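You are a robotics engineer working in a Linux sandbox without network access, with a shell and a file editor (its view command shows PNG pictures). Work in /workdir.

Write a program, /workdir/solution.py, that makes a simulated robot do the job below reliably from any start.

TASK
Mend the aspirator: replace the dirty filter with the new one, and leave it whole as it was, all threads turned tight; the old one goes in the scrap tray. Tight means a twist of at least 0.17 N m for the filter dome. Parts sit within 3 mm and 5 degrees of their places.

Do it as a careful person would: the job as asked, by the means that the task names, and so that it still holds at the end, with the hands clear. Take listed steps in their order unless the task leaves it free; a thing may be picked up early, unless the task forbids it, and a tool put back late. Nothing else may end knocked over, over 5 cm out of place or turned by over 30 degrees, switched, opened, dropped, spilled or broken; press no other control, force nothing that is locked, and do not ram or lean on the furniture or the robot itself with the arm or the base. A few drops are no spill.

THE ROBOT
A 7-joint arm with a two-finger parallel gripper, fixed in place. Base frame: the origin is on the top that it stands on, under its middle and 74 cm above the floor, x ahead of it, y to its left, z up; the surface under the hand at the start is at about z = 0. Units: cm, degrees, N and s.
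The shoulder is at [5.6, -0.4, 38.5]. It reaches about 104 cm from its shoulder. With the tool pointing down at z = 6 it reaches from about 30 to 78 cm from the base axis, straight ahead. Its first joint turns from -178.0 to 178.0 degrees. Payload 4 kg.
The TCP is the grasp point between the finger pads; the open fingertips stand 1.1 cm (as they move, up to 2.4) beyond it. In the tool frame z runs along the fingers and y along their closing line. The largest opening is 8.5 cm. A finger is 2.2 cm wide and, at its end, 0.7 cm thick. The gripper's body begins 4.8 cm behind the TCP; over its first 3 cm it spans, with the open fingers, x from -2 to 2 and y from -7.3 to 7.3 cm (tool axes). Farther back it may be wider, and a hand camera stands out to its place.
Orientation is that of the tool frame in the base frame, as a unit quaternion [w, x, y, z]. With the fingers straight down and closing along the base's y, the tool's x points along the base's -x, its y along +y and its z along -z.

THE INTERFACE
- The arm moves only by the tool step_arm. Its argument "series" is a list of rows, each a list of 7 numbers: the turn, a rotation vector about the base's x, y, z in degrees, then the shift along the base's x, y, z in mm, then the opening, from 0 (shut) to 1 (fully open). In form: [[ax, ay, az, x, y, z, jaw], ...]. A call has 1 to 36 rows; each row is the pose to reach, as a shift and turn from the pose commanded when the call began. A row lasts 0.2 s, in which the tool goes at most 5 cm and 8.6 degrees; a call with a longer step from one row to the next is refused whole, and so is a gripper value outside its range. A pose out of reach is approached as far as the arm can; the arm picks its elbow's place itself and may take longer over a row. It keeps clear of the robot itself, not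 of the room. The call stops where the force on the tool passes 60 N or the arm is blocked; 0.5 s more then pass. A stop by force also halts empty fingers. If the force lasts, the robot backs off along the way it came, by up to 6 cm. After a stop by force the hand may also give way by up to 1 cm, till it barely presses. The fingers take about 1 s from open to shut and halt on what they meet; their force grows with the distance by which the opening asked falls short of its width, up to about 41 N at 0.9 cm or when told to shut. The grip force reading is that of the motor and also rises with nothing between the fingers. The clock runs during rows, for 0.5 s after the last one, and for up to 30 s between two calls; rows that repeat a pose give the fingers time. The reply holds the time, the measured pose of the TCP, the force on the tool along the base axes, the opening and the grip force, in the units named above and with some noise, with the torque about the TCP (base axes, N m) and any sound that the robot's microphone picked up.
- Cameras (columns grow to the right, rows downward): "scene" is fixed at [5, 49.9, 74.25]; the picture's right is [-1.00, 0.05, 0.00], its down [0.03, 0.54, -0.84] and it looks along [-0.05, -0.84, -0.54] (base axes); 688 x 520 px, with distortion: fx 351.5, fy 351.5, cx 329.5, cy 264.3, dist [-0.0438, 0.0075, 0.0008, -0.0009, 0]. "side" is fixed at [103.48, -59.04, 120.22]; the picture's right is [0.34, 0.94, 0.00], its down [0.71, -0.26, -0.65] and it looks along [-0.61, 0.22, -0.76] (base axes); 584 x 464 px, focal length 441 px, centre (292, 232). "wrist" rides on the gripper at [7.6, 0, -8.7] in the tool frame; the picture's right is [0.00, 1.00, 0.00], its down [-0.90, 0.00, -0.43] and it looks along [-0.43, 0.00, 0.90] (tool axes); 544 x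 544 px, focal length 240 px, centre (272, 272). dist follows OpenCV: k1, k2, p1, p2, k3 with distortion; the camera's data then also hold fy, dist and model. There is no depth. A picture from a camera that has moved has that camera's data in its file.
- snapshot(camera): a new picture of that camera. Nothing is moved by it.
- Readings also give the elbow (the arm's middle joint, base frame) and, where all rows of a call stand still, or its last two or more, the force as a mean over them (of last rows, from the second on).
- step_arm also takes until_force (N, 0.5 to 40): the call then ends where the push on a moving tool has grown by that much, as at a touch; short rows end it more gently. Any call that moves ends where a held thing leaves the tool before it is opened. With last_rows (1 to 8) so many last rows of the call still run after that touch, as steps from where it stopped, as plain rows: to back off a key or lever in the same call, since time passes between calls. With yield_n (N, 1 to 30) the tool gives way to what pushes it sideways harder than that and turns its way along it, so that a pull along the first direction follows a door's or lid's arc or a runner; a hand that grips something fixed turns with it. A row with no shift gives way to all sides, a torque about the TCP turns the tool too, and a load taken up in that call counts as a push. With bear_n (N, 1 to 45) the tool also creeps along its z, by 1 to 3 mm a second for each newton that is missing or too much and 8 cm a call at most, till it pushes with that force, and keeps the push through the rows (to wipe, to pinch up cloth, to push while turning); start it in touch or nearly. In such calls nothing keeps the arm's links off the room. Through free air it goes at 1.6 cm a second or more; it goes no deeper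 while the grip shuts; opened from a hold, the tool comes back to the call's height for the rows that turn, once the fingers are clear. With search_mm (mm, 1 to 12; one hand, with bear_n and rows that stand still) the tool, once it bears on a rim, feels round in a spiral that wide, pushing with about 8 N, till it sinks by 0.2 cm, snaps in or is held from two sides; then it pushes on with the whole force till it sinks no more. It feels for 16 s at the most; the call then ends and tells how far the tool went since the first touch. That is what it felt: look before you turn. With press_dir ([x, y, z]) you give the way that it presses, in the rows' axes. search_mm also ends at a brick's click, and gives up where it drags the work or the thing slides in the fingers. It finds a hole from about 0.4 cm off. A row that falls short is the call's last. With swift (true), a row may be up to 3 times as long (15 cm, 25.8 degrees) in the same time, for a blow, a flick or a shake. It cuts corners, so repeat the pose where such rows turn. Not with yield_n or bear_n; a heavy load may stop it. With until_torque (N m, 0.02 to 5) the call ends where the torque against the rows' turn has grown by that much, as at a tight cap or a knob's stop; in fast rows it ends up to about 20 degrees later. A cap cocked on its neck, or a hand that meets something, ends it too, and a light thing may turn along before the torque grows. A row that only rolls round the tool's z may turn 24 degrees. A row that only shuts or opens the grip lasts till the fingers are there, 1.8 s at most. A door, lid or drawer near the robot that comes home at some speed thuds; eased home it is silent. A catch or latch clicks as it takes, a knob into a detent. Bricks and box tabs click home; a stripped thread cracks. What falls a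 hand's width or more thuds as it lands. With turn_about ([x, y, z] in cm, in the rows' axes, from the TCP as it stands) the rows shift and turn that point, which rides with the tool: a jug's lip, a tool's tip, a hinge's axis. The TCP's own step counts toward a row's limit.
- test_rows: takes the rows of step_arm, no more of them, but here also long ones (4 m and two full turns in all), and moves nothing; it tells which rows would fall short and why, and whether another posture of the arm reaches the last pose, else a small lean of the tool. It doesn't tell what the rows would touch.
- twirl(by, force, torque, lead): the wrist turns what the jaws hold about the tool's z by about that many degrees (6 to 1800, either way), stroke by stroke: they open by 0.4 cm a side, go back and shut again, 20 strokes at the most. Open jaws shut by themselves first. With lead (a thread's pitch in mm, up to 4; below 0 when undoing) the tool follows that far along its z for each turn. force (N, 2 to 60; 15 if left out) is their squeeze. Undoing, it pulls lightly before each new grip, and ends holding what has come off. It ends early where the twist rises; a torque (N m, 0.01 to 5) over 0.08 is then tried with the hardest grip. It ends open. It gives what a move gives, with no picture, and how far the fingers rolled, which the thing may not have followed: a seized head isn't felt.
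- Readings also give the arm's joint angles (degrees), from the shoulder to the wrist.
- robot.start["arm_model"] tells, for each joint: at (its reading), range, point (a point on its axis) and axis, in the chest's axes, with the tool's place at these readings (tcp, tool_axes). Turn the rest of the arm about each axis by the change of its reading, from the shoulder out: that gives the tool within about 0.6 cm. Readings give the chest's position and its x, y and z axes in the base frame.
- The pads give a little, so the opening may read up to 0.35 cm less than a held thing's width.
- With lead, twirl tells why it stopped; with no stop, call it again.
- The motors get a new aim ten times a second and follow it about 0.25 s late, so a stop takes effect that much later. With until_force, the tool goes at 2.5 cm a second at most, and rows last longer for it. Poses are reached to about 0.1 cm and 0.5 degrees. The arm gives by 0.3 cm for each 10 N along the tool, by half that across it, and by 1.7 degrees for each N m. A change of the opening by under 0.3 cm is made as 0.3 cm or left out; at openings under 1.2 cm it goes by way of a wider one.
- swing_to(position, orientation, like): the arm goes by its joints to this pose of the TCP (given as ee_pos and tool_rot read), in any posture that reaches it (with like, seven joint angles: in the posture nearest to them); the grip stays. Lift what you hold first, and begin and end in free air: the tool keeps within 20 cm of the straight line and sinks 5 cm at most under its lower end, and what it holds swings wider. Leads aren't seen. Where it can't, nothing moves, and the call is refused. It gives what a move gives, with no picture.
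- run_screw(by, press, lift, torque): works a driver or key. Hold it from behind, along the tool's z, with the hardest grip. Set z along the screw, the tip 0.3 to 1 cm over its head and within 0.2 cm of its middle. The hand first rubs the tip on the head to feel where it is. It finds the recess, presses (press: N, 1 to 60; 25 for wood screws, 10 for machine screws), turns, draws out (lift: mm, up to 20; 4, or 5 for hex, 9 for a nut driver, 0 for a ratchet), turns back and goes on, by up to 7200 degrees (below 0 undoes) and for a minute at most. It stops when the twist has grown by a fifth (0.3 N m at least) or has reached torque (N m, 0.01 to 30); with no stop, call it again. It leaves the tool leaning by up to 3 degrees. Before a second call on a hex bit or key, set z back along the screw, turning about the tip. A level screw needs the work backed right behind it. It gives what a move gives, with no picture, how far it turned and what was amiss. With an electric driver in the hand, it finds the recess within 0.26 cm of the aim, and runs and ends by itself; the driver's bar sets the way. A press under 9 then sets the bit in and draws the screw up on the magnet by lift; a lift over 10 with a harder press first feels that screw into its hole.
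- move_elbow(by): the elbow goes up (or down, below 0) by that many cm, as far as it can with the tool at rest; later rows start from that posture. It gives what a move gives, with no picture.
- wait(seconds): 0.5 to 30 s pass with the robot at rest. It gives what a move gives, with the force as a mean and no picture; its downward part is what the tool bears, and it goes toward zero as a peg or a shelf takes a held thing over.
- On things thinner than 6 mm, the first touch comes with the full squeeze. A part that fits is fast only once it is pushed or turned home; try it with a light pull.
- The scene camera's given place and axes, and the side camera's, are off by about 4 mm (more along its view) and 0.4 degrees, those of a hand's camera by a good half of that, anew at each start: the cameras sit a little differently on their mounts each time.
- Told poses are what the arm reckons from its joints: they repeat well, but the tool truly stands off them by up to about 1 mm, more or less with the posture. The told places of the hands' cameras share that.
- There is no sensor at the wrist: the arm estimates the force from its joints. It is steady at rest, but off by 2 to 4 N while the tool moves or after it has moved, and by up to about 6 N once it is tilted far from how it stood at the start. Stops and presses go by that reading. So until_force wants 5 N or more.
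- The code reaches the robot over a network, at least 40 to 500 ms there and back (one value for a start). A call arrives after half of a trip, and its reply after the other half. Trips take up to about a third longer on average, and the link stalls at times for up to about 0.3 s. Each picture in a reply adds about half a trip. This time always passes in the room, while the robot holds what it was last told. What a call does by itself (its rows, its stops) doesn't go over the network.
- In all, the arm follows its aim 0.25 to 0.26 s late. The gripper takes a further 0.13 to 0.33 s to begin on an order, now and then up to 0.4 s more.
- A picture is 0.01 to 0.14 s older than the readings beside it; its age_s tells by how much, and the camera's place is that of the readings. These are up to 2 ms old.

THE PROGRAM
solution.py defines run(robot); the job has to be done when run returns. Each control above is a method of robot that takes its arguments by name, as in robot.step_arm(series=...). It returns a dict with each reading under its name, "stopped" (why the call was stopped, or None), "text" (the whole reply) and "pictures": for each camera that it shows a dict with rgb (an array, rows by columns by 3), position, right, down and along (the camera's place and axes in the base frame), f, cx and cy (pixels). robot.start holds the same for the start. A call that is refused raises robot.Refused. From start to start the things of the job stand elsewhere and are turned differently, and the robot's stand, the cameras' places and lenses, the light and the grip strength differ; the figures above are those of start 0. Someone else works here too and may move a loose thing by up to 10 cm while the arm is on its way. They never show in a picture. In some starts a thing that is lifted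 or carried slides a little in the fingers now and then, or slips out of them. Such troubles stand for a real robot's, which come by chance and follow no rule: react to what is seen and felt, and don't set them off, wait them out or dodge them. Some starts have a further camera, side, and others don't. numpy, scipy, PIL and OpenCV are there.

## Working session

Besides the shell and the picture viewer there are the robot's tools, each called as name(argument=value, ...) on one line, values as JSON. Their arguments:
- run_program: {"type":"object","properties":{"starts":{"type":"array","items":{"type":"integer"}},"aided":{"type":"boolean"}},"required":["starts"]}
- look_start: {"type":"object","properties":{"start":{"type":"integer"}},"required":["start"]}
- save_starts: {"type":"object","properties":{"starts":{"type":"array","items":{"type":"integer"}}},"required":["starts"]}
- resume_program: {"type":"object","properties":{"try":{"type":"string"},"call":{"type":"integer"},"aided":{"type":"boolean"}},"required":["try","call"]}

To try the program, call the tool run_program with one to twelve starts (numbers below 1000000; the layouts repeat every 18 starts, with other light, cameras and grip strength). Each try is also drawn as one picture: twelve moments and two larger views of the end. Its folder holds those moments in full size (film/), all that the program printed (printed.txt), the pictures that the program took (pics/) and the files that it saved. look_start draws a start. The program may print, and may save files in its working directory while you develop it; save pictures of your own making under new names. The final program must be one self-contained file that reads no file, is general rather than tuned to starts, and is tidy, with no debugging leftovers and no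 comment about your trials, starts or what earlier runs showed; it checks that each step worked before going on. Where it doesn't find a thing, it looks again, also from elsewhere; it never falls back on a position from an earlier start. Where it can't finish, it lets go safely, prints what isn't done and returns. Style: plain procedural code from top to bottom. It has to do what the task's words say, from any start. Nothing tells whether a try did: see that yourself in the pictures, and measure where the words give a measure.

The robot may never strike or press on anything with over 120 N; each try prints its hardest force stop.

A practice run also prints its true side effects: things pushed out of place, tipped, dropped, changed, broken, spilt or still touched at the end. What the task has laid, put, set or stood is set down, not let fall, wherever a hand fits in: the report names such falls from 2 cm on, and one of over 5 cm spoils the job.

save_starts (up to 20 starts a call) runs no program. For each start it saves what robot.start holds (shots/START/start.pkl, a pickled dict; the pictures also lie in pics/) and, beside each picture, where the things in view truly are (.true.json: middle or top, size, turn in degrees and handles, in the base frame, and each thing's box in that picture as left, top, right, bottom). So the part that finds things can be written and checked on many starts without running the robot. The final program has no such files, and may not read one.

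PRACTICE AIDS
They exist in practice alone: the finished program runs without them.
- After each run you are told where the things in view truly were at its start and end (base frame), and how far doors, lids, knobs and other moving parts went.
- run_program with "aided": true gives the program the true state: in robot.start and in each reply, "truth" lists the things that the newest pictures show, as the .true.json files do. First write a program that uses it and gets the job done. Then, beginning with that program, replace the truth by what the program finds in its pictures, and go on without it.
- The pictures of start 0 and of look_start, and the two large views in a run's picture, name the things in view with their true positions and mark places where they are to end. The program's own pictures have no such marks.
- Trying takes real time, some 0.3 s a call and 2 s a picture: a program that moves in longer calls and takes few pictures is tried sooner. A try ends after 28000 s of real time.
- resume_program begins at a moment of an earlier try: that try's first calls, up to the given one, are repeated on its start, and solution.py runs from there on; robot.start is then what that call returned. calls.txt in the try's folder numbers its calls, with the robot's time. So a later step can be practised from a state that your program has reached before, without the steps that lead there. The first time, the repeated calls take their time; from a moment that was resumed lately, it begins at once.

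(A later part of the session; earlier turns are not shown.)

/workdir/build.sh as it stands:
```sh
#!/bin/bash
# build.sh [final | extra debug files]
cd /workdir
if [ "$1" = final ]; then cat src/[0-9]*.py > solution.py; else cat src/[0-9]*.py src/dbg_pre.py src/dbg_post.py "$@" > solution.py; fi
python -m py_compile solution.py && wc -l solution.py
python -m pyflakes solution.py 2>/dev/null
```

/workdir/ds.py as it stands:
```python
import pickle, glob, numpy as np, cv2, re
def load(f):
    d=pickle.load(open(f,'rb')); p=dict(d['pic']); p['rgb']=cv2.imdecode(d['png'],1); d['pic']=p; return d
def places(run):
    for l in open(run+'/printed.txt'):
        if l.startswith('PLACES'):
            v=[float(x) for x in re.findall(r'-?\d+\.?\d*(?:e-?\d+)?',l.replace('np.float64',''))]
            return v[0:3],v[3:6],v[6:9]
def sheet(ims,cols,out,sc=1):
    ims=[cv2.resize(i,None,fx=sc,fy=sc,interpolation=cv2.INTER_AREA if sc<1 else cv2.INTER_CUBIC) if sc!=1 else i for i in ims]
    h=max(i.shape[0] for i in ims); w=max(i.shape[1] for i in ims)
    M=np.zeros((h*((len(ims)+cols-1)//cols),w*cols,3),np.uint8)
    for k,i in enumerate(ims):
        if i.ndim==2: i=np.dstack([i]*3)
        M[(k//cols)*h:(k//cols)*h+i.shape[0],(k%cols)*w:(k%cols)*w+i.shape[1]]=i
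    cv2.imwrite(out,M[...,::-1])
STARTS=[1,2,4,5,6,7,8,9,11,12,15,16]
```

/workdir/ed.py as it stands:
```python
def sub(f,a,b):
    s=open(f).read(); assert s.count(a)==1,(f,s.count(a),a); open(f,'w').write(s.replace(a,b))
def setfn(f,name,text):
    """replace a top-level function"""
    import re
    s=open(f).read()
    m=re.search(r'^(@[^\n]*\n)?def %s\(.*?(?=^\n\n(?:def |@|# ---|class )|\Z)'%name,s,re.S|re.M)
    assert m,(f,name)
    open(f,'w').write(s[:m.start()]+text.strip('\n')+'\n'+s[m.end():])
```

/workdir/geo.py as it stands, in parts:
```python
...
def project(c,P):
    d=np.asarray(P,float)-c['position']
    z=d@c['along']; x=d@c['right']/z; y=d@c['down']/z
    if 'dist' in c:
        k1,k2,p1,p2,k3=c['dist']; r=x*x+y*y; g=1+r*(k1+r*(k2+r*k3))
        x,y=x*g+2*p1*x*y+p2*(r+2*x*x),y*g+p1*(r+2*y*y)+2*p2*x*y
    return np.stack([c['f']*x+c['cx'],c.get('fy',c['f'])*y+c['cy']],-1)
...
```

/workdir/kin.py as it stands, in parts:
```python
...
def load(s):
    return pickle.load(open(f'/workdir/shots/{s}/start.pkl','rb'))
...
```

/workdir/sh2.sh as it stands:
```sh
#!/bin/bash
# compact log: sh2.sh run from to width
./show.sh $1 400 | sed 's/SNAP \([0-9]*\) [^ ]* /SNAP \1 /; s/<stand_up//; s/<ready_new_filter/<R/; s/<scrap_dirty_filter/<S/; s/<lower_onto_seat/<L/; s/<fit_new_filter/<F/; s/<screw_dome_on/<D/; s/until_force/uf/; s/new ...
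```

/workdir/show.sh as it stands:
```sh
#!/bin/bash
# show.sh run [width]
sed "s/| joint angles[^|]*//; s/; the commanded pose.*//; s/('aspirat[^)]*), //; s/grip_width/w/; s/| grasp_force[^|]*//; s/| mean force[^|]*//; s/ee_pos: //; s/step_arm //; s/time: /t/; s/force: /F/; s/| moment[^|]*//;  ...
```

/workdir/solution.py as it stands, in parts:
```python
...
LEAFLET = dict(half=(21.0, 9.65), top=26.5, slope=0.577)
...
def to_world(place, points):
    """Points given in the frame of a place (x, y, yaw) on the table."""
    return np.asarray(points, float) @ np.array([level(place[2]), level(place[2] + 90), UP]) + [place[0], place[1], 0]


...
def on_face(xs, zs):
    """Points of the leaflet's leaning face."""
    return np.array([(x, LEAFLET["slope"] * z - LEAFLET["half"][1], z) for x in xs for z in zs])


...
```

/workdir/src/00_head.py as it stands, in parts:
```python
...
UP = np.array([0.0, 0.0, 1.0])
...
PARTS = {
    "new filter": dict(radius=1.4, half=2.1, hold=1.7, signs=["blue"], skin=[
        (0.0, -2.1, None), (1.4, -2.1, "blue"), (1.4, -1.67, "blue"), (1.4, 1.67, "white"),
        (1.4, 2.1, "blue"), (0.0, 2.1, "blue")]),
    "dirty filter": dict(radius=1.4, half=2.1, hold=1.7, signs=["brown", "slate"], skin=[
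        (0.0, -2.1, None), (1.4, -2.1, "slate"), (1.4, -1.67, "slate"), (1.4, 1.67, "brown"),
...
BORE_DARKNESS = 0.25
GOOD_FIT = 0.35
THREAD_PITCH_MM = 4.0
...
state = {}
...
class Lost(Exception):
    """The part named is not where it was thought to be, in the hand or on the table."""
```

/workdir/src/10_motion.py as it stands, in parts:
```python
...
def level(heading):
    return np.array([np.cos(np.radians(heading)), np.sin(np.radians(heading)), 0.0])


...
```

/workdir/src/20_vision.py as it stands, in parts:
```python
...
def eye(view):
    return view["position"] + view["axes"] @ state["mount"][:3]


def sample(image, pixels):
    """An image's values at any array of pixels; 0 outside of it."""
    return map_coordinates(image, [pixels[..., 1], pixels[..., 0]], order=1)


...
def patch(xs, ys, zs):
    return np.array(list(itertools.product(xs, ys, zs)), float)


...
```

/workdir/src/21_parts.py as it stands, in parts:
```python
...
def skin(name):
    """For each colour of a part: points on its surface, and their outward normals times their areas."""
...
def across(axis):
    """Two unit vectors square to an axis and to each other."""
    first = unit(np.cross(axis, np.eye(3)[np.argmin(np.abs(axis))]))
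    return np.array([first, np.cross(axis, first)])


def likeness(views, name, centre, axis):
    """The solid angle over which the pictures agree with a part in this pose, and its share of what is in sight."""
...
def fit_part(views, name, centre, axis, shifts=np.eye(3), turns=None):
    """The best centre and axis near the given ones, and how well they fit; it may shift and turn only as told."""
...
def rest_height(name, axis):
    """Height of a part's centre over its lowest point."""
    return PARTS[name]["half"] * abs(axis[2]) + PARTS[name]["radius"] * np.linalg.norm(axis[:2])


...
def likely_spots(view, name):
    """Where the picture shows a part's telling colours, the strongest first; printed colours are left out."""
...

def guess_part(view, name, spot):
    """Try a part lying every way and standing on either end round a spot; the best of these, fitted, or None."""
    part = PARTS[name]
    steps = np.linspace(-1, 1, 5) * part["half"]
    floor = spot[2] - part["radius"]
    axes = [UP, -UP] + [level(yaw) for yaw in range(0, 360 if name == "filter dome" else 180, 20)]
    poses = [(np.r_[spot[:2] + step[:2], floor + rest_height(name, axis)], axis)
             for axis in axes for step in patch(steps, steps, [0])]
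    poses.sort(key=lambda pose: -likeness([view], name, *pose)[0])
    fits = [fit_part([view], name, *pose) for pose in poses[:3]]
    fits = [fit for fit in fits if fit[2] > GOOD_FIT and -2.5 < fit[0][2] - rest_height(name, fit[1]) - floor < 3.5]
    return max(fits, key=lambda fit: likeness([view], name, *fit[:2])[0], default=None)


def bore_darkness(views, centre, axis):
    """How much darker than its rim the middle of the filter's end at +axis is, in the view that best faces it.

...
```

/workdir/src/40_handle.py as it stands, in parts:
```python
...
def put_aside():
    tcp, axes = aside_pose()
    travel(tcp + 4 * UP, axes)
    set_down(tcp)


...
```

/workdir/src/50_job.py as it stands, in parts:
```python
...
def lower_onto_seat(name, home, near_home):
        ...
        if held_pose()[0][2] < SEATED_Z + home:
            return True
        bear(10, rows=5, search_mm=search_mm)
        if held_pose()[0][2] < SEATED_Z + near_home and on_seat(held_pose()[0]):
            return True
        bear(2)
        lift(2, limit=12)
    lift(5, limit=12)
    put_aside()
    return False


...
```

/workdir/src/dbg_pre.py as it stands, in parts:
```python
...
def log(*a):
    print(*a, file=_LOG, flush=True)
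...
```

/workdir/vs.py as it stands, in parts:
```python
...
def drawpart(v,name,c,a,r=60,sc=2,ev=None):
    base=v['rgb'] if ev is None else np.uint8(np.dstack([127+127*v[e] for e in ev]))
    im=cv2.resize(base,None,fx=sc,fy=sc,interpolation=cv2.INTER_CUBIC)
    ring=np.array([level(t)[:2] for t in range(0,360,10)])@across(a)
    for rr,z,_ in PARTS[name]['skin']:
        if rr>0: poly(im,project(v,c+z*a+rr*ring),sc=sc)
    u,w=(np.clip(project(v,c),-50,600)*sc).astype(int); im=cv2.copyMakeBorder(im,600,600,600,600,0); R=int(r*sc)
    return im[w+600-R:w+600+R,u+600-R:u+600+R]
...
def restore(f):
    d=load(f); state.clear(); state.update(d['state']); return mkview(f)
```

View /workdir/a.png

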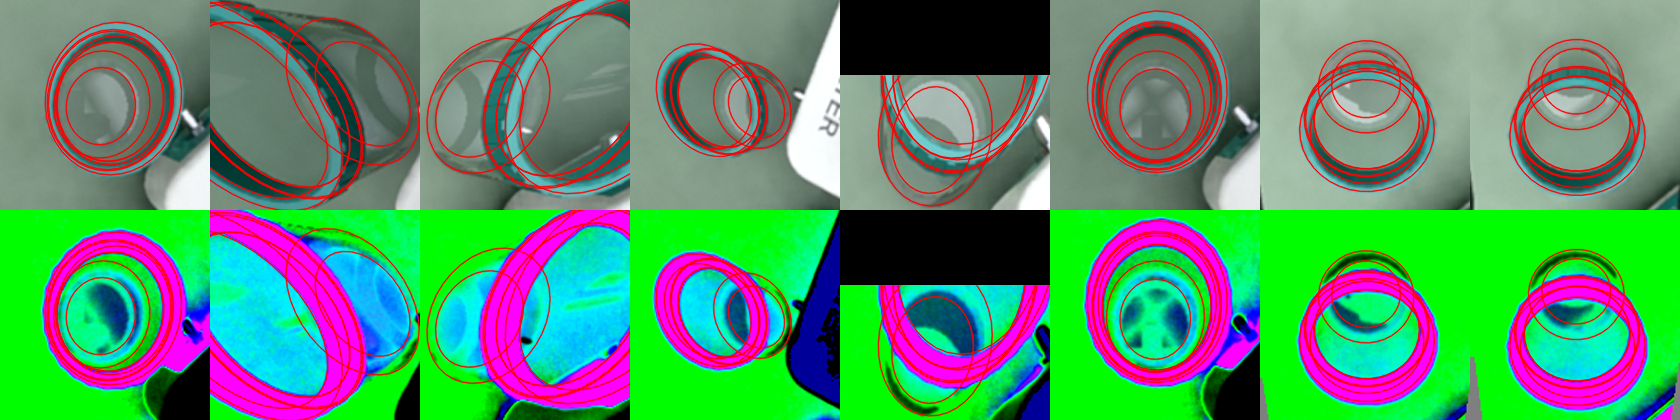

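```bash
cd /workdir; python - <<'EOF'
import re,glob,collections,numpy as np
d=collections.defaultdict(list)
for f in glob.glob('runs/0[12]*/log.txt'):
    if int(f[5:8])<17: continue
    for l in open(f):
        m=re.match(r'  # fit_part (\w+) (\w+ \w+) .*, (-?[\d.]+)\)',l)
        if m and not (m.group(2)=='dirty filter' and int(f[5:8])<21): d[m.group(1),m.group(2)].append(float(m.group(3)))
for k,v in sorted(d.items()): print(k,len(v),np.sort(v)[:22].tolist(),np.median(v))
EOF
cat > t25.py <<'EOF'
# guess_part on all first close views
from vs import *
import pickle,sys,time
part=int(sys.argv[1])
cases=[];seen=set()
for f in sorted(glob.glob('runs/0[12]*/snap_*.pkl')):
    if int(f[5:8])<14: continue
    d=pickle.load(open(f,'rb'))
    if not d.get('state') or 'mount' not in d['state'] or 'inspect' not in d['who'] or 'table tint' not in d['state']: continue
    pos=np.array(d['pic']['position'])
    for t in d['truth'] or []:
        if t['name'] in PARTS and 'centre' in t and t['name'] not in d['state']['parts']:
            c=np.array(t['centre'])
            key=(t['name'],tuple(c),f[5:8],tuple(np.round(pos/3)))
            if np.linalg.norm((pos-c)[:2])<6 and key not in seen and c[2]>0: seen.add(key); cases.append((f,t))
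print(len(cases)); t0=time.time(); ok=[]
for f,t in cases[part::2]:
    v=restore(f); c=np.array(t['centre']); name=t['name']
    near=[o for o in likely_spots(v,name) if np.linalg.norm((o-c)[:2])<11]
    fits=[fit for o in near[:2] if (fit:=guess_part(v,name,o))]
    r=max(fits,key=lambda fit:fit[2]) if fits else None
    tilt=r and np.degrees(np.arccos(r[1][2]))
    err=r and (abs(tilt-t['tilt']) if name=='filter dome' else abs(abs(tilt-90)-abs(t['tilt']-90)))
    if r is None or np.linalg.norm((r[0]-c)[:2])>1.2 or err>30 or r[2]<0.5: print(f,name,c,t['tilt'],r and (np.round(r[0],1),np.round(r[1],2),round(r[2],2)))
    else: ok.append((name,round(t['tilt']/90)))
from collections import Counter
print(Counter(ok),time.time()-t0)
EOF
(python t25.py 0 > a.txt & python t25.py 1 > b.txt; wait); cat a.txt b.txt | cut -c1-220
```

```text
('check_hold', 'filter dome') 27 [0.48, 0.49, 0.49, 0.51, 0.57, 0.63, 0.63, 0.63, 0.63, 0.64, 0.65, 0.65, 0.65, 0.66, 0.66, 0.67, 0.68, 0.69, 0.7, 0.7, 0.71, 0.71] 0.66
('check_hold', 'new filter') 24 [0.67, 0.68, 0.68, 0.69, 0.69, 0.72, 0.72, 0.72, 0.73, 0.74, 0.75, 0.75, 0.76, 0.76, 0.76, 0.77, 0.77, 0.77, 0.77, 0.78, 0.78, 0.78] 0.755
('fit_new_filter', 'new filter') 28 [0.73, 0.74, 0.74, 0.75, 0.75, 0.75, 0.75, 0.76, 0.76, 0.76, 0.76, 0.76, 0.77, 0.77, 0.77, 0.77, 0.77, 0.77, 0.77, 0.77, 0.77, 0.78] 0.77
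('hover', 'dirty filter') 13 [0.5, 0.59, 0.59, 0.61, 0.63, 0.64, 0.64, 0.66, 0.66, 0.74, 0.76, 0.77, 0.84] 0.64
('hover', 'filter dome') 58 [0.27, 0.35, 0.35, 0.38, 0.39, 0.44, 0.57, 0.61, 0.61, 0.66, 0.68, 0.68, 0.7, 0.71, 0.71, 0.72, 0.72, 0.73, 0.73, 0.73, 0.74, 0.74] 0.76
('hover', 'new filter') 158 [0.0, 0.0, 0.59, 0.6, 0.62, 0.63, 0.64, 0.65, 0.66, 0.66, 0.66, 0.67, 0.68, 0.68, 0.68, 0.68, 0.68, 0.69, 0.69, 0.69, 0.69, 0.69] 0.76
('inspect', 'dirty filter') 7 [0.66, 0.66, 0.68, 0.71, 0.72, 0.73, 0.78] 0.71
('inspect', 'filter dome') 22 [-0.06, 0.28, 0.29, 0.33, 0.43, 0.44, 0.47, 0.69, 0.71, 0.72, 0.73, 0.81, 0.84, 0.87, 0.87, 0.87, 0.88, 0.88, 0.88, 0.88, 0.9, 0.9] 0.77
('inspect', 'new filter') 71 [0.64, 0.66, 0.7, 0.71, 0.71, 0.72, 0.74, 0.74, 0.75, 0.77, 0.78, 0.79, 0.8, 0.81, 0.81, 0.82, 0.82, 0.82, 0.82, 0.82, 0.83, 0.83] 0.83
('scrap_dirty_filter', 'dirty filter') 6 [0.46, 0.63, 0.63, 0.66, 0.68, 0.79] 0.645
107
Counter({('new filter', 1): 36, ('filter dome', 1): 6, ('new filter', 0): 5, ('filter dome', 0): 3, ('dirty filter', 1): 3, ('dirty filter', 0): 1}) 50.16775965690613
107
runs/020_start6/snap_014.pkl new filter [  4.2 -50.7   7.2] 90 None
runs/021_start9/snap_047.pkl filter dome [48.8  5.9  3.3] 180 (array([48.5,  5.1,  1.8]), array([-0.34,  0.9 , -0.27]), np.float64(0.37))
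Counter({('new filter', 1): 30, ('dirty filter', 1): 8, ('filter dome', 1): 5, ('new filter', 0): 4, ('dirty filter', 0): 3, ('filter dome', 0): 1}) 50.94612979888916
```

```bash
cd /workdir; python - <<'EOF'
from ed import *
setfn('src/21_parts.py','guess_part','''
def guess_part(view, name, spot):
    """Try a part standing on either end and lying every way round a spot; the best of these, fitted, or None."""
    part = PARTS[name]
    floor = spot[2] - part["radius"]
    lying = [level(yaw) for yaw in range(0, 360 if name == "filter dome" else 180, 20)]
    fits = []
    for axes, count, tries in (([UP], 11, 1), ([-UP], 11, 1), (lying, 5, 2)):
        steps = np.linspace(-1, 1, count) * part["half"]
        poses = [(np.r_[spot[:2] + step[:2], floor + rest_height(name, axis)], axis)
                 for axis in axes for step in patch(steps, steps, [0])]
        poses.sort(key=lambda pose: -likeness([view], name, *pose)[0])
        fits += [fit_part([view], name, *pose) for pose in poses[:tries]]
    fits = [fit for fit in fits if fit[2] > GOOD_FIT and -2.5 < fit[0][2] - rest_height(name, fit[1]) - floor < 3.5]
    return max(fits, key=lambda fit: fit[2] * likeness([view], name, *fit[:2])[0], default=None)
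''')
sub('src/50_job.py','''    put_aside()
    return False
''','''    put_aside()
    raise Lost(name)
''')
sub('src/00_head.py','GOOD_FIT = 0.35','GOOD_FIT = 0.4')
EOF
(python t25.py 0 > a.txt & python t25.py 1 > b.txt; wait); cat a.txt b.txt | cut -c1-220
cat > t26.py <<'EOF'
from vs import *
import pickle,collections
d_=collections.defaultdict(list)
for f in sorted(glob.glob('runs/0[12]*/snap_*.pkl')):
    if int(f[5:8])<17: continue
    d=pickle.load(open(f,'rb'))
    if not ('<hover' in d['who'] and 'scrap' in d['who'] or d['who'].startswith('look<scrap')): continue
    v=restore(f); name='dirty filter'
    if name not in state['parts']: continue
    r=fit_part([v],name,*state['parts'][name],np.eye(3)[:2],[] if 'hover' in d['who'] else None)
    t=v['truth'].get(name)
    d_['hover' in d['who']].append((round(r[2],2),round(float(np.linalg.norm((r[0]-t['centre'])[:2])),2) if t else -1,f[5:]))
for k,v in d_.items(): print(k,len(v),sorted(v)[:6],max(x[1] for x in v))
EOF
python t26.py; grep -n "fit_part hover filter dome.*0.39)" runs/*/log.txt | cut -c1-150
```

```text
107
runs/020_start6/snap_015.pkl new filter [  4.2 -50.7   7.2] 90 (array([  5. , -51.9,   2.4]), array([-0.1 ,  0.97,  0.21]), np.float64(0.86))
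Counter({('new filter', 1): 35, ('filter dome', 1): 6, ('new filter', 0): 5, ('filter dome', 0): 3, ('dirty filter', 1): 3, ('dirty filter', 0): 1}) 54.75602197647095
107
Counter({('new filter', 1): 31, ('dirty filter', 1): 8, ('filter dome', 1): 5, ('new filter', 0): 4, ('dirty filter', 0): 3, ('filter dome', 0): 1, ('filter dome', 2): 1}) 56.89414310455322
True 46 [(np.float64(0.5), 0.02, '021_start4/snap_029.pkl'), (np.float64(0.52), 0.05, '017_start4/snap_024.pkl'), (np.float64(0.56), 0.08, '019_start12/snap_017.pkl'), (np.float64(0.58), 0.07, '019_start16/snap_017.pkl'), (np.float64(0.59), 0.06, '017_start7/snap_024.pkl'), (np.float64(0.59), 0.06, '018_start11/snap_016.pkl')] 0.14
False 39 [(np.float64(0.0), 16.92, '017_start4/snap_026.pkl'), (np.float64(0.0), 17.58, '017_start7/snap_026.pkl'), (np.float64(0.0), 18.35, '017_start0/snap_023.pkl'), (np.float64(0.0), 18.4, '017_start8/snap_032.pkl'), (np.float64(0.0), 18.8, '017_start15/snap_026.pkl'), (np.float64(0.0), 43.54, '017_start7/snap_032.pkl')] 46.66
runs/021_start9/log.txt:423:  # fit_part hover filter dome ([57.9, 5.19, 3.29], [0.0, 0.0, 1.0], 0.39)
```

```bash
cd /workdir; cat > t24.py <<'EOF'
from vs import *
ims=[]
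for f in ('021_start4/snap_029','017_start4/snap_024','019_start12/snap_017','019_start16/snap_017','017_start7/snap_024','018_start11/snap_016'):
    v=restore('runs/%s.pkl'%f); name='dirty filter'
    r=fit_part([v],name,*state['parts'][name],np.eye(3)[:2],[])
    ims.append(np.vstack([drawpart(v,name,r[0],r[1],50,2.5),drawpart(v,name,r[0],r[1],50,2.5,('brown','table','slate'))]))
    for colour,(pts,nrm) in skin('dirty filter').items():
        basis=np.vstack([across(r[1]),r[1]]); rays=basis@(eye(v)-r[0])-pts
        ang=(nrm*rays).sum(1)/np.linalg.norm(rays,axis=1)/np.linalg.norm(nrm,axis=1)
        px=project(v,r[0]+pts[ang>0.3]@basis)
        light=np.log(cv2.GaussianBlur(v['rgb'].astype(np.float32),(0,0),0.6)+8); tint=light[...,[0,2]]-light[...,[1]]-state['table tint']
        q=lambda im:np.round(np.percentile(sample(im,px),[15,50,85]),2)
        print(f[:11],colour,'r-b',q(tint[...,0]-tint[...,1]),'bright',q(v['bright']),'map',q(v[colour]))
cv2.imwrite('a.png',np.hstack(ims)[...,::-1])
EOF
python t24.py
```

```text
021_start4/ slate r-b [-0.3  -0.29 -0.26] bright [-0.34 -0.31 -0.28] map [0.97 1.   1.  ]
021_start4/ brown r-b [-0.09  0.48  0.64] bright [-1.41 -1.32 -1.13] map [-1.    0.99  1.  ]
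017_start4/ slate r-b [-0.31 -0.3  -0.28] bright [-0.36 -0.33 -0.29] map [1. 1. 1.]
017_start4/ brown r-b [-0.19  0.63  0.81] bright [-1.48 -1.36 -1.26] map [-1.  1.  1.]
019_start12 slate r-b [-0.34 -0.32 -0.31] bright [-0.39 -0.35 -0.33] map [1. 1. 1.]
019_start12 brown r-b [-0.39  0.45  0.6 ] bright [-1.3  -1.16 -1.01] map [-1.    0.87  1.  ]
019_start16 slate r-b [-0.31 -0.3  -0.28] bright [-0.32 -0.28 -0.27] map [1. 1. 1.]
019_start16 brown r-b [-0.17  0.58  0.73] bright [-1.44 -1.24 -1.12] map [-1.  1.  1.]
017_start7/ slate r-b [-0.32 -0.31 -0.29] bright [-0.37 -0.34 -0.32] map [1. 1. 1.]
017_start7/ brown r-b [-0.09  0.55  0.67] bright [-1.23 -1.09 -0.95] map [-1.  1.  1.]
018_start11 slate r-b [-0.34 -0.32 -0.3 ] bright [-0.41 -0.37 -0.35] map [1. 1. 1.]
018_start11 brown r-b [-0.01  0.73  0.94] bright [-1.28 -1.2  -1.09] map [-0.97  1.    1.  ]
```

View /workdir/a.png

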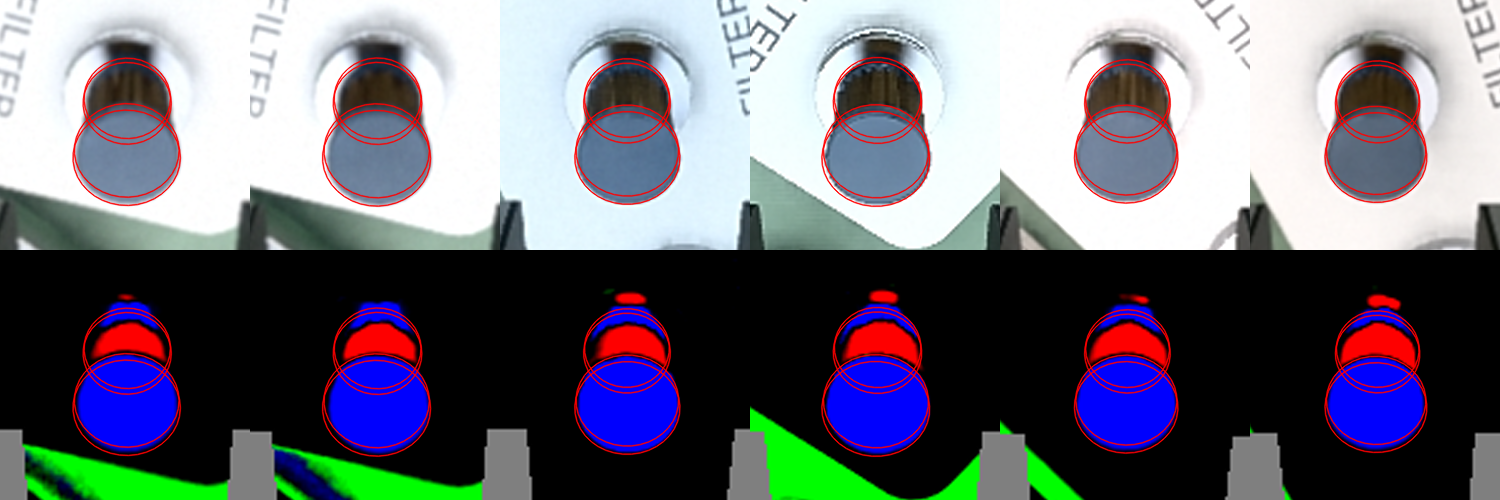

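```bash
cd /workdir; sed -i 's/GOOD_FIT = 0.4/GOOD_FIT = 0.35/' src/00_head.py; ./sh2.sh runs/021_start9 42 106 200 | grep -v "likely_spots\|bore_d\|travel<look_at\|settle" | cut -c1-170 | head -100
```

```text
42 shift<reach_for<unscrew_dome<park_dome 13 uf: 12 t95.2 | [46.33, -4.36, 9.98] | F[0.6, -0.1, 1.7] | w: 7.04 
44 set_opening<grip<unscrew_dome<park_dome 2  t98.2 | [46.2, -4.42, 10.03] | F[1.5, -0.5, 2.7] | w: 5.2 
45 twirl unscrew_dome<park_dome 0 by: -900, force: 25, lead: -4.0 t167.0 | [46.22, -4.38, 11.44] | F[1.0, 0.7, -0.3] | w: 5.16 | fingers rolled: -761.0 | strokes: 6 | sto
46 shift<lift<unscrew_dome<park_dome 24 uf: 12 t172.6 | [46.23, -4.43, 17.53] | F[1.7, 1.0, -1.7] | w: 5.16 
  # unscrew_dome  -> True 
  # aside_pose  -> [47.57, 10.99, 4.3], arr 
47 travel<put_aside<park_dome 31  t179.7 | [47.61, 11.08, 8.14] | F[1.0, 1.7, 0.4] | w: 5.12 
48 shift<set_down<put_aside<park_dome 6 uf: 10 t181.7 | [47.56, 10.97, 5.91] | F[-0.6, 0.8, 0.6] | w: 5.12 
49 shift<lower_to_touch<set_down<put_aside 25 uf: 5 t185.4 | [47.53, 10.92, 4.58] | F[0.3, 0.8, 2.4] | w: 5.12 | stopped in row 14: FORCE
50 set_opening<let_go<set_down<put_aside 2  t187.0 | [47.54, 10.92, 4.58] | F[0.7, 1.1, 2.0] | w: 7.04 
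51 shift<rise<set_down<put_aside 2  t188.4 | [47.55, 10.93, 11.63] | F[2.2, 0.1, 1.3] | w: 7.04 
  # park_dome  -> True 
52 travel<overview<round_housing<find_tray<S 11  t192.2 | [50.13, -7.12, 39.92] | F[1.2, 1.1, -0.9] | w: 7.04 
53 SNAP 15 [N, [62.9, 11.9, 2.1], -168.0, 0, D [47.6, 11.0, 3.3], -11.0, 0, O, [46.3, -4.4, 9.1], 145.0, 0]
  # spot_tray  -> [33.94, 4.31, 137.0], 0.96 
  # fit_outline  -> [34.0, 4.55, 135.07], 0.94 
54 travel<over_seat<S 7  t195.9 | [46.26, -4.45, 17.16] | F[-0.4, 2.3, 0.6] | w: 7.04 
55 SNAP 16 [N, [62.9, 11.9, 2.1], -168.0, 0, D [47.6, 11.0, 3.3], -11.0, 0, O, [46.3, -4.4, 9.1], 145.0, 0]
  # fit_outline  -> [50.12, -7.16, 144.74], 0.68 
56 travel<hover<take<S 1  t198.1 | [46.24, -4.32, 16.86] | F[0.7, -0.1, 0.0] | w: 4.52 
57 SNAP 17 [N, [62.9, 11.9, 2.1], -168.0, 0, D [47.6, 11.0, 3.3], -11.0, 0, O, [46.3, -4.4, 9.1], 145.0, 0]
  # fit_part hover Oilter [46.23, -4.36, 9.1], [0.0, 0.0, 1.0], 0.61
58 shift<reach_for<take<S 13 uf: 12 t202.1 | [46.17, -4.38, 10.73] | F[1.8, 2.1, 1.9] | w: 4.52 
59 set_opening<grip<take<S 2  t204.1 | [46.17, -4.42, 10.78] | F[1.0, 1.0, 1.0] | w: 2.76 
60 shift<lift<take<S 12 uf: 30 t208.1 | [46.15, -4.37, 13.68] | F[2.3, 1.2, 0.3] | w: 2.76 | heard: pop
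  # INJECTED DROP Oilter 2 7
61 travel<over_tray<S 5  t209.9 | [36.5, 3.26, 16.37] | F[1.6, -0.4, -0.7] | w: 4.12 
62 travel<over_tray<S 3  t212.0 | [36.49, 3.29, 16.29] | F[1.8, 0.0, -0.6] | w: 1.64 
  # scrap_dirty_filter RAISED Lost Oilter
63 set_opening<find<S 2  t214.2 | [36.49, 3.29, 16.29] | F[1.9, 0.0, -0.7] | w: 8.52 
64 travel<overview<round_housing<find<S 9  t216.9 | [50.18, -7.21, 40.07] | F[1.2, 0.5, -1.0] | w: 8.52 
65 SNAP 18 [N, [62.9, 11.9, 2.1], -168.0, 0, D [47.6, 11.0, 3.3], -11.0, 0, O, [46.3, -4.4, 9.2], 107.0, 0]
67 SNAP 19 [N, [62.9, 11.9, 2.1], -168.0, 0, D [47.6, 11.0, 3.3], -11.0, 0, O, [46.3, -4.4, 9.2], 107.0, 0]
  # guess_part Oilter -> [46.42, -4.71, 8.71], [-0.08, 0.13, 0.99], 0.97 
  # guess_part Oilter -> None 
69 SNAP 20 [N, [62.9, 11.9, 2.1], -168.0, 0, D [47.6, 11.0, 3.3], -11.0, 0, O, [46.3, -4.4, 9.2], 107.0, 0]
71 SNAP 21 [N, [62.9, 11.9, 2.1], -168.0, 0, D [47.6, 11.0, 3.3], -11.0, 0, O, [46.3, -4.4, 9.2], 107.0, 0]
  # fit_part inspect Oilter [46.27, -4.42, 9.15], [-0.02, 0.01, 1.0], 0.73
  # inspect Oilter -> [46.27, -4.42, 9.15], [-0.02, 0.01, 1.0] 
72 travel<overview<round_housing<find_tray<S 9  t230.6 | [50.1, -7.15, 39.96] | F[0.6, -0.1, 0.6] | w: 8.52 
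73 SNAP 22 [N, [62.9, 11.9, 2.1], -168.0, 0, D [47.6, 11.0, 3.3], -11.0, 0, O, [46.3, -4.4, 9.2], 107.0, 0]
  # spot_tray  -> [33.94, 4.5, 137.0], 1.00 
  # fit_outline  -> [34.01, 4.57, 133.92], 1.15 
74 travel<over_seat<S 7  t234.3 | [46.22, -4.44, 17.22] | F[0.8, 1.5, 0.7] | w: 8.52 
75 SNAP 23 [N, [62.9, 11.9, 2.1], -168.0, 0, D [47.6, 11.0, 3.3], -11.0, 0, O, [46.3, -4.4, 9.2], 107.0, 0]
  # fit_outline  -> [50.13, -7.14, 144.76], 0.66 
76 travel<hover<take<S 1  t236.4 | [46.22, -4.43, 16.79] | F[0.8, 0.1, 0.1] | w: 4.52 
77 SNAP 24 [N, [62.9, 11.9, 2.1], -168.0, 0, D [47.6, 11.0, 3.3], -11.0, 0, O, [46.3, -4.4, 9.2], 107.0, 0]
  # fit_part hover Oilter [46.26, -4.43, 9.15], [-0.02, 0.01, 1.0], 0.59
78 shift<reach_for<take<S 12 uf: 12 t240.3 | [46.28, -4.4, 10.87] | F[1.0, 1.2, 2.2] | w: 4.52 
79 set_opening<grip<take<S 2  t242.1 | [46.29, -4.4, 10.89] | F[0.9, 1.3, 2.4] | w: 2.8 
80 shift<lift<take<S 12 uf: 30 t246.1 | [46.29, -4.42, 13.81] | F[0.7, 0.1, 0.2] | w: 2.8 
81 travel<over_tray<S 7  t249.1 | [34.08, 4.62, 13.28] | F[1.2, 0.0, 1.0] | w: 2.8 
82 SNAP 25 [N, [62.9, 11.9, 2.1], -168.0, 0, D [47.6, 11.0, 3.3], -11.0, 0, O, [34.1, 4.6, 11.6], 135.0, 1]
  # TRUE in hand [0.02 0.02 1.68] tilt 1 believed [-0.03 -0.    1.74] lean 0
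  # fit_outline  -> [34.0, 4.55, 133.66], 0.70 
  # check_tray  -> True 
83 shift<set_down<S 19 uf: 10 t254.3 | [34.04, 4.55, 5.76] | F[1.2, 1.3, 0.7] | w: 2.76 
84 shift<lower_to_touch<set_down<S 25 uf: 5 t258.4 | [34.06, 4.55, 4.25] | F[1.3, 2.5, 0.8] | w: 2.76 | stopped in row 16: FORCE
85 set_opening<let_go<set_down<S 2  t260.0 | [34.05, 4.55, 4.25] | F[1.2, 2.5, 0.6] | w: 4.72 
86 shift<rise<set_down<S 2  t261.4 | [34.06, 4.5, 11.26] | F[0.9, 0.4, -0.4] | w: 4.72 
87 SNAP 26 [N, [62.9, 11.9, 2.1], -168.0, 0, D [47.6, 11.0, 3.3], -11.0, 0, O, [34.1, 4.6, 2.5], 134.0, 0]
  # fit_part scrap_dirty_filter Oilter [33.86, 4.52, 2.5], [0.15, 0.02, 0.99], 0.79
  # fit_outline  -> [33.98, 4.51, 134.49], 0.76 
  # check_tray  -> True 
  # scrap_dirty_filter  -> True 
88 travel<hover<take<L 13  t265.5 | [62.85, 11.9, 9.84] | F[0.4, 1.7, 2.4] | w: 4.4 
89 SNAP 27 [N, [59.4, 19.6, 2.1], -170.0, 0, D [47.6, 11.0, 3.3], -11.0, 0, O, [34.1, 4.6, 2.5], 134.0, 0]
  # fit_part hover Nter [54.3, 15.26, 2.09], [0.0, 0.0, 1.0], 0.00
  # lower_onto_seat RAISED Lost Nter
  # fit_new_filter RAISED Lost Nter
90 set_opening<find<L 2  t268.1 | [62.81, 11.94, 9.83] | F[0.5, 1.9, 1.6] | w: 8.52 
91 travel<overview<round_housing<find 12  t272.1 | [50.1, -7.12, 39.95] | F[1.5, 1.4, 0.1] | w: 8.52 
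92 SNAP 28 [N, [59.4, 19.6, 2.1], -170.0, 0, D [47.6, 11.0, 3.3], -11.0, 0, O, [34.1, 4.6, 2.5], 134.0, 0]
94 SNAP 29 [N, [59.4, 19.6, 2.1], -170.0, 0, D [47.6, 11.0, 3.3], -11.0, 0, O, [34.1, 4.6, 2.5], 134.0, 0]
  # guess_part Nter -> [59.2, 19.38, 2.69], [-0.06, -0.12, -0.99], 0.97 
96 SNAP 30 [N, [59.4, 19.6, 2.1], -170.0, 0, D [47.6, 11.0, 3.3], -11.0, 0, O, [34.1, 4.6, 2.5], 134.0, 0]
98 SNAP 31 [N, [59.4, 19.6, 2.1], -170.0, 0, D [47.6, 11.0, 3.3], -11.0, 0, O, [34.1, 4.6, 2.5], 134.0, 0]
  # fit_part inspect Nter [59.32, 19.59, 2.17], [0.0, 0.01, -1.0], 0.75
  # inspect Nter -> [59.32, 19.59, 2.17], [-0.0, -0.01, 1.0] 
99 travel<hover<take<L 4  t285.1 | [59.39, 19.61, 9.85] | F[0.4, 1.8, 0.2] | w: 4.52 
100 SNAP 32 [N, [59.4, 19.6, 2.1], -170.0, 0, D [47.6, 11.0, 3.3], -11.0, 0, O, [34.1, 4.6, 2.5], 134.0, 0]
  # fit_part hover Nter [59.33, 19.61, 2.17], [0.0, 0.0, 1.0], 0.71
101 shift<reach_for<take<L 12 uf: 12 t288.9 | [59.29, 19.59, 3.9] | F[1.0, 0.7, 0.8] | w: 4.52 
102 set_opening<grip<take<L 2  t290.8 | [59.3, 19.58, 3.94] | F[1.1, 0.3, 1.4] | w: 2.76 
103 shift<lift<take<L 12 uf: 30 t294.0 | [59.29, 19.61, 6.86] | F[0.0, 0.6, 1.3] | w: 2.76 
  # INJECTED DROP Nter 10 12
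104 travel<over_seat<L<F 12  t297.3 | [46.17, -4.38, 17.13] | F[0.6, 1.2, 0.0] | w: 4.12 
105 travel<over_seat<L<F 3  t299.3 | [46.21, -4.36, 17.16] | F[0.8, 1.1, -0.5] | w: 1.6 
  # lower_onto_seat RAISED Lost Nter
  # fit_new_filter RAISED Lost Nter
106 set_opening<find<L 2  t301.6 | [46.21, -4.36, 17.15] | F[0.8, 1.0, -0.4] | w: 8.48 
```

```bash
cd /workdir; ./build.sh final; cat > lint.py <<'EOF'
import ast,re,collections
src=open('solution.py').read(); tree=ast.parse(src)
loads=collections.Counter(n.id for n in ast.walk(tree) if isinstance(n,ast.Name) and isinstance(n.ctx,ast.Load))
for n in tree.body:
    names=[n.name] if isinstance(n,(ast.FunctionDef,ast.ClassDef)) else [t.id for x in getattr(n,'targets',[]) for t in ast.walk(x) if isinstance(t,ast.Name)] or [a.asname or a.name for a in getattr(n,'names',[])]
    for k in names:
        if not loads[k] and k!='run': print('unused top',k)
    if isinstance(n,ast.FunctionDef):
        ld={x.id for x in ast.walk(n) if isinstance(x,ast.Name) and isinstance(x.ctx,ast.Load)}
        st={x.id for x in ast.walk(n) if isinstance(x,ast.Name) and isinstance(x.ctx,ast.Store)}|{a.arg for a in n.args.args}
        for k in st-ld-{'_'}: print('unused local',n.name,k)
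import builtins
defined={n.name for n in ast.walk(tree) if isinstance(n,(ast.FunctionDef,ast.ClassDef))}|{x.id for x in ast.walk(tree) if isinstance(x,ast.Name) and isinstance(x.ctx,ast.Store)}|{a.arg for a in ast.walk(tree) if isinstance(a,ast.arg)}|{a.asname or a.name for a in ast.walk(tree) if isinstance(a,ast.alias)}|{h.name for h in ast.walk(tree) if isinstance(h,ast.ExceptHandler)}
print('undefined',set(loads)-defined-set(dir(builtins)))
print('long lines',[(i+1,len(l)) for i,l in enumerate(src.split('\n')) if len(l)>120])
EOF
python lint.py
cat > t24.py <<'EOF'
from vs import *
import pickle
best=None
for f in glob.glob('runs/021_start*/snap_0[0-3]*.pkl'):
    d=pickle.load(open(f,'rb'))
    if 'leaflet' not in d['state'] or 'overview' not in d['who']: continue
    v=restore(f); P=to_world(state['leaflet'],on_face(np.linspace(-21,21,9),np.linspace(0,26,6)))
    px=project(v,P); s=sample(v['seen'],px).mean()*cv2.contourArea(cv2.convexHull(np.float32(px)))**0.2
    if best is None or s>best[0]: best=s,f
v=restore(best[1]); print(best)
xs=np.linspace(-22,22,1100); zs=np.linspace(27,-1,800)
X,Z=np.meshgrid(xs,zs); P=to_world(state['leaflet'],np.stack([X,LEAFLET['slope']*Z-LEAFLET['half'][1],Z],-1).reshape(-1,3))
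px=project(v,P).reshape(800,1100,2).astype(np.float32)
cv2.imwrite('a.png',cv2.remap(v['rgb'],px[...,0],px[...,1],cv2.INTER_CUBIC)[...,::-1])
EOF
python t24.py
```

```text
1225 solution.py
undefined set()
long lines [(243, 128), (286, 126), (419, 124), (430, 122), (441, 123), (488, 121), (489, 126), (610, 131), (613, 125), (706, 126), (808, 127), (827, 128), (896, 122), (933, 130), (940, 125), (946, 122)]
(np.float32(6.4002404), 'runs/021_start7/snap_026.pkl')
```

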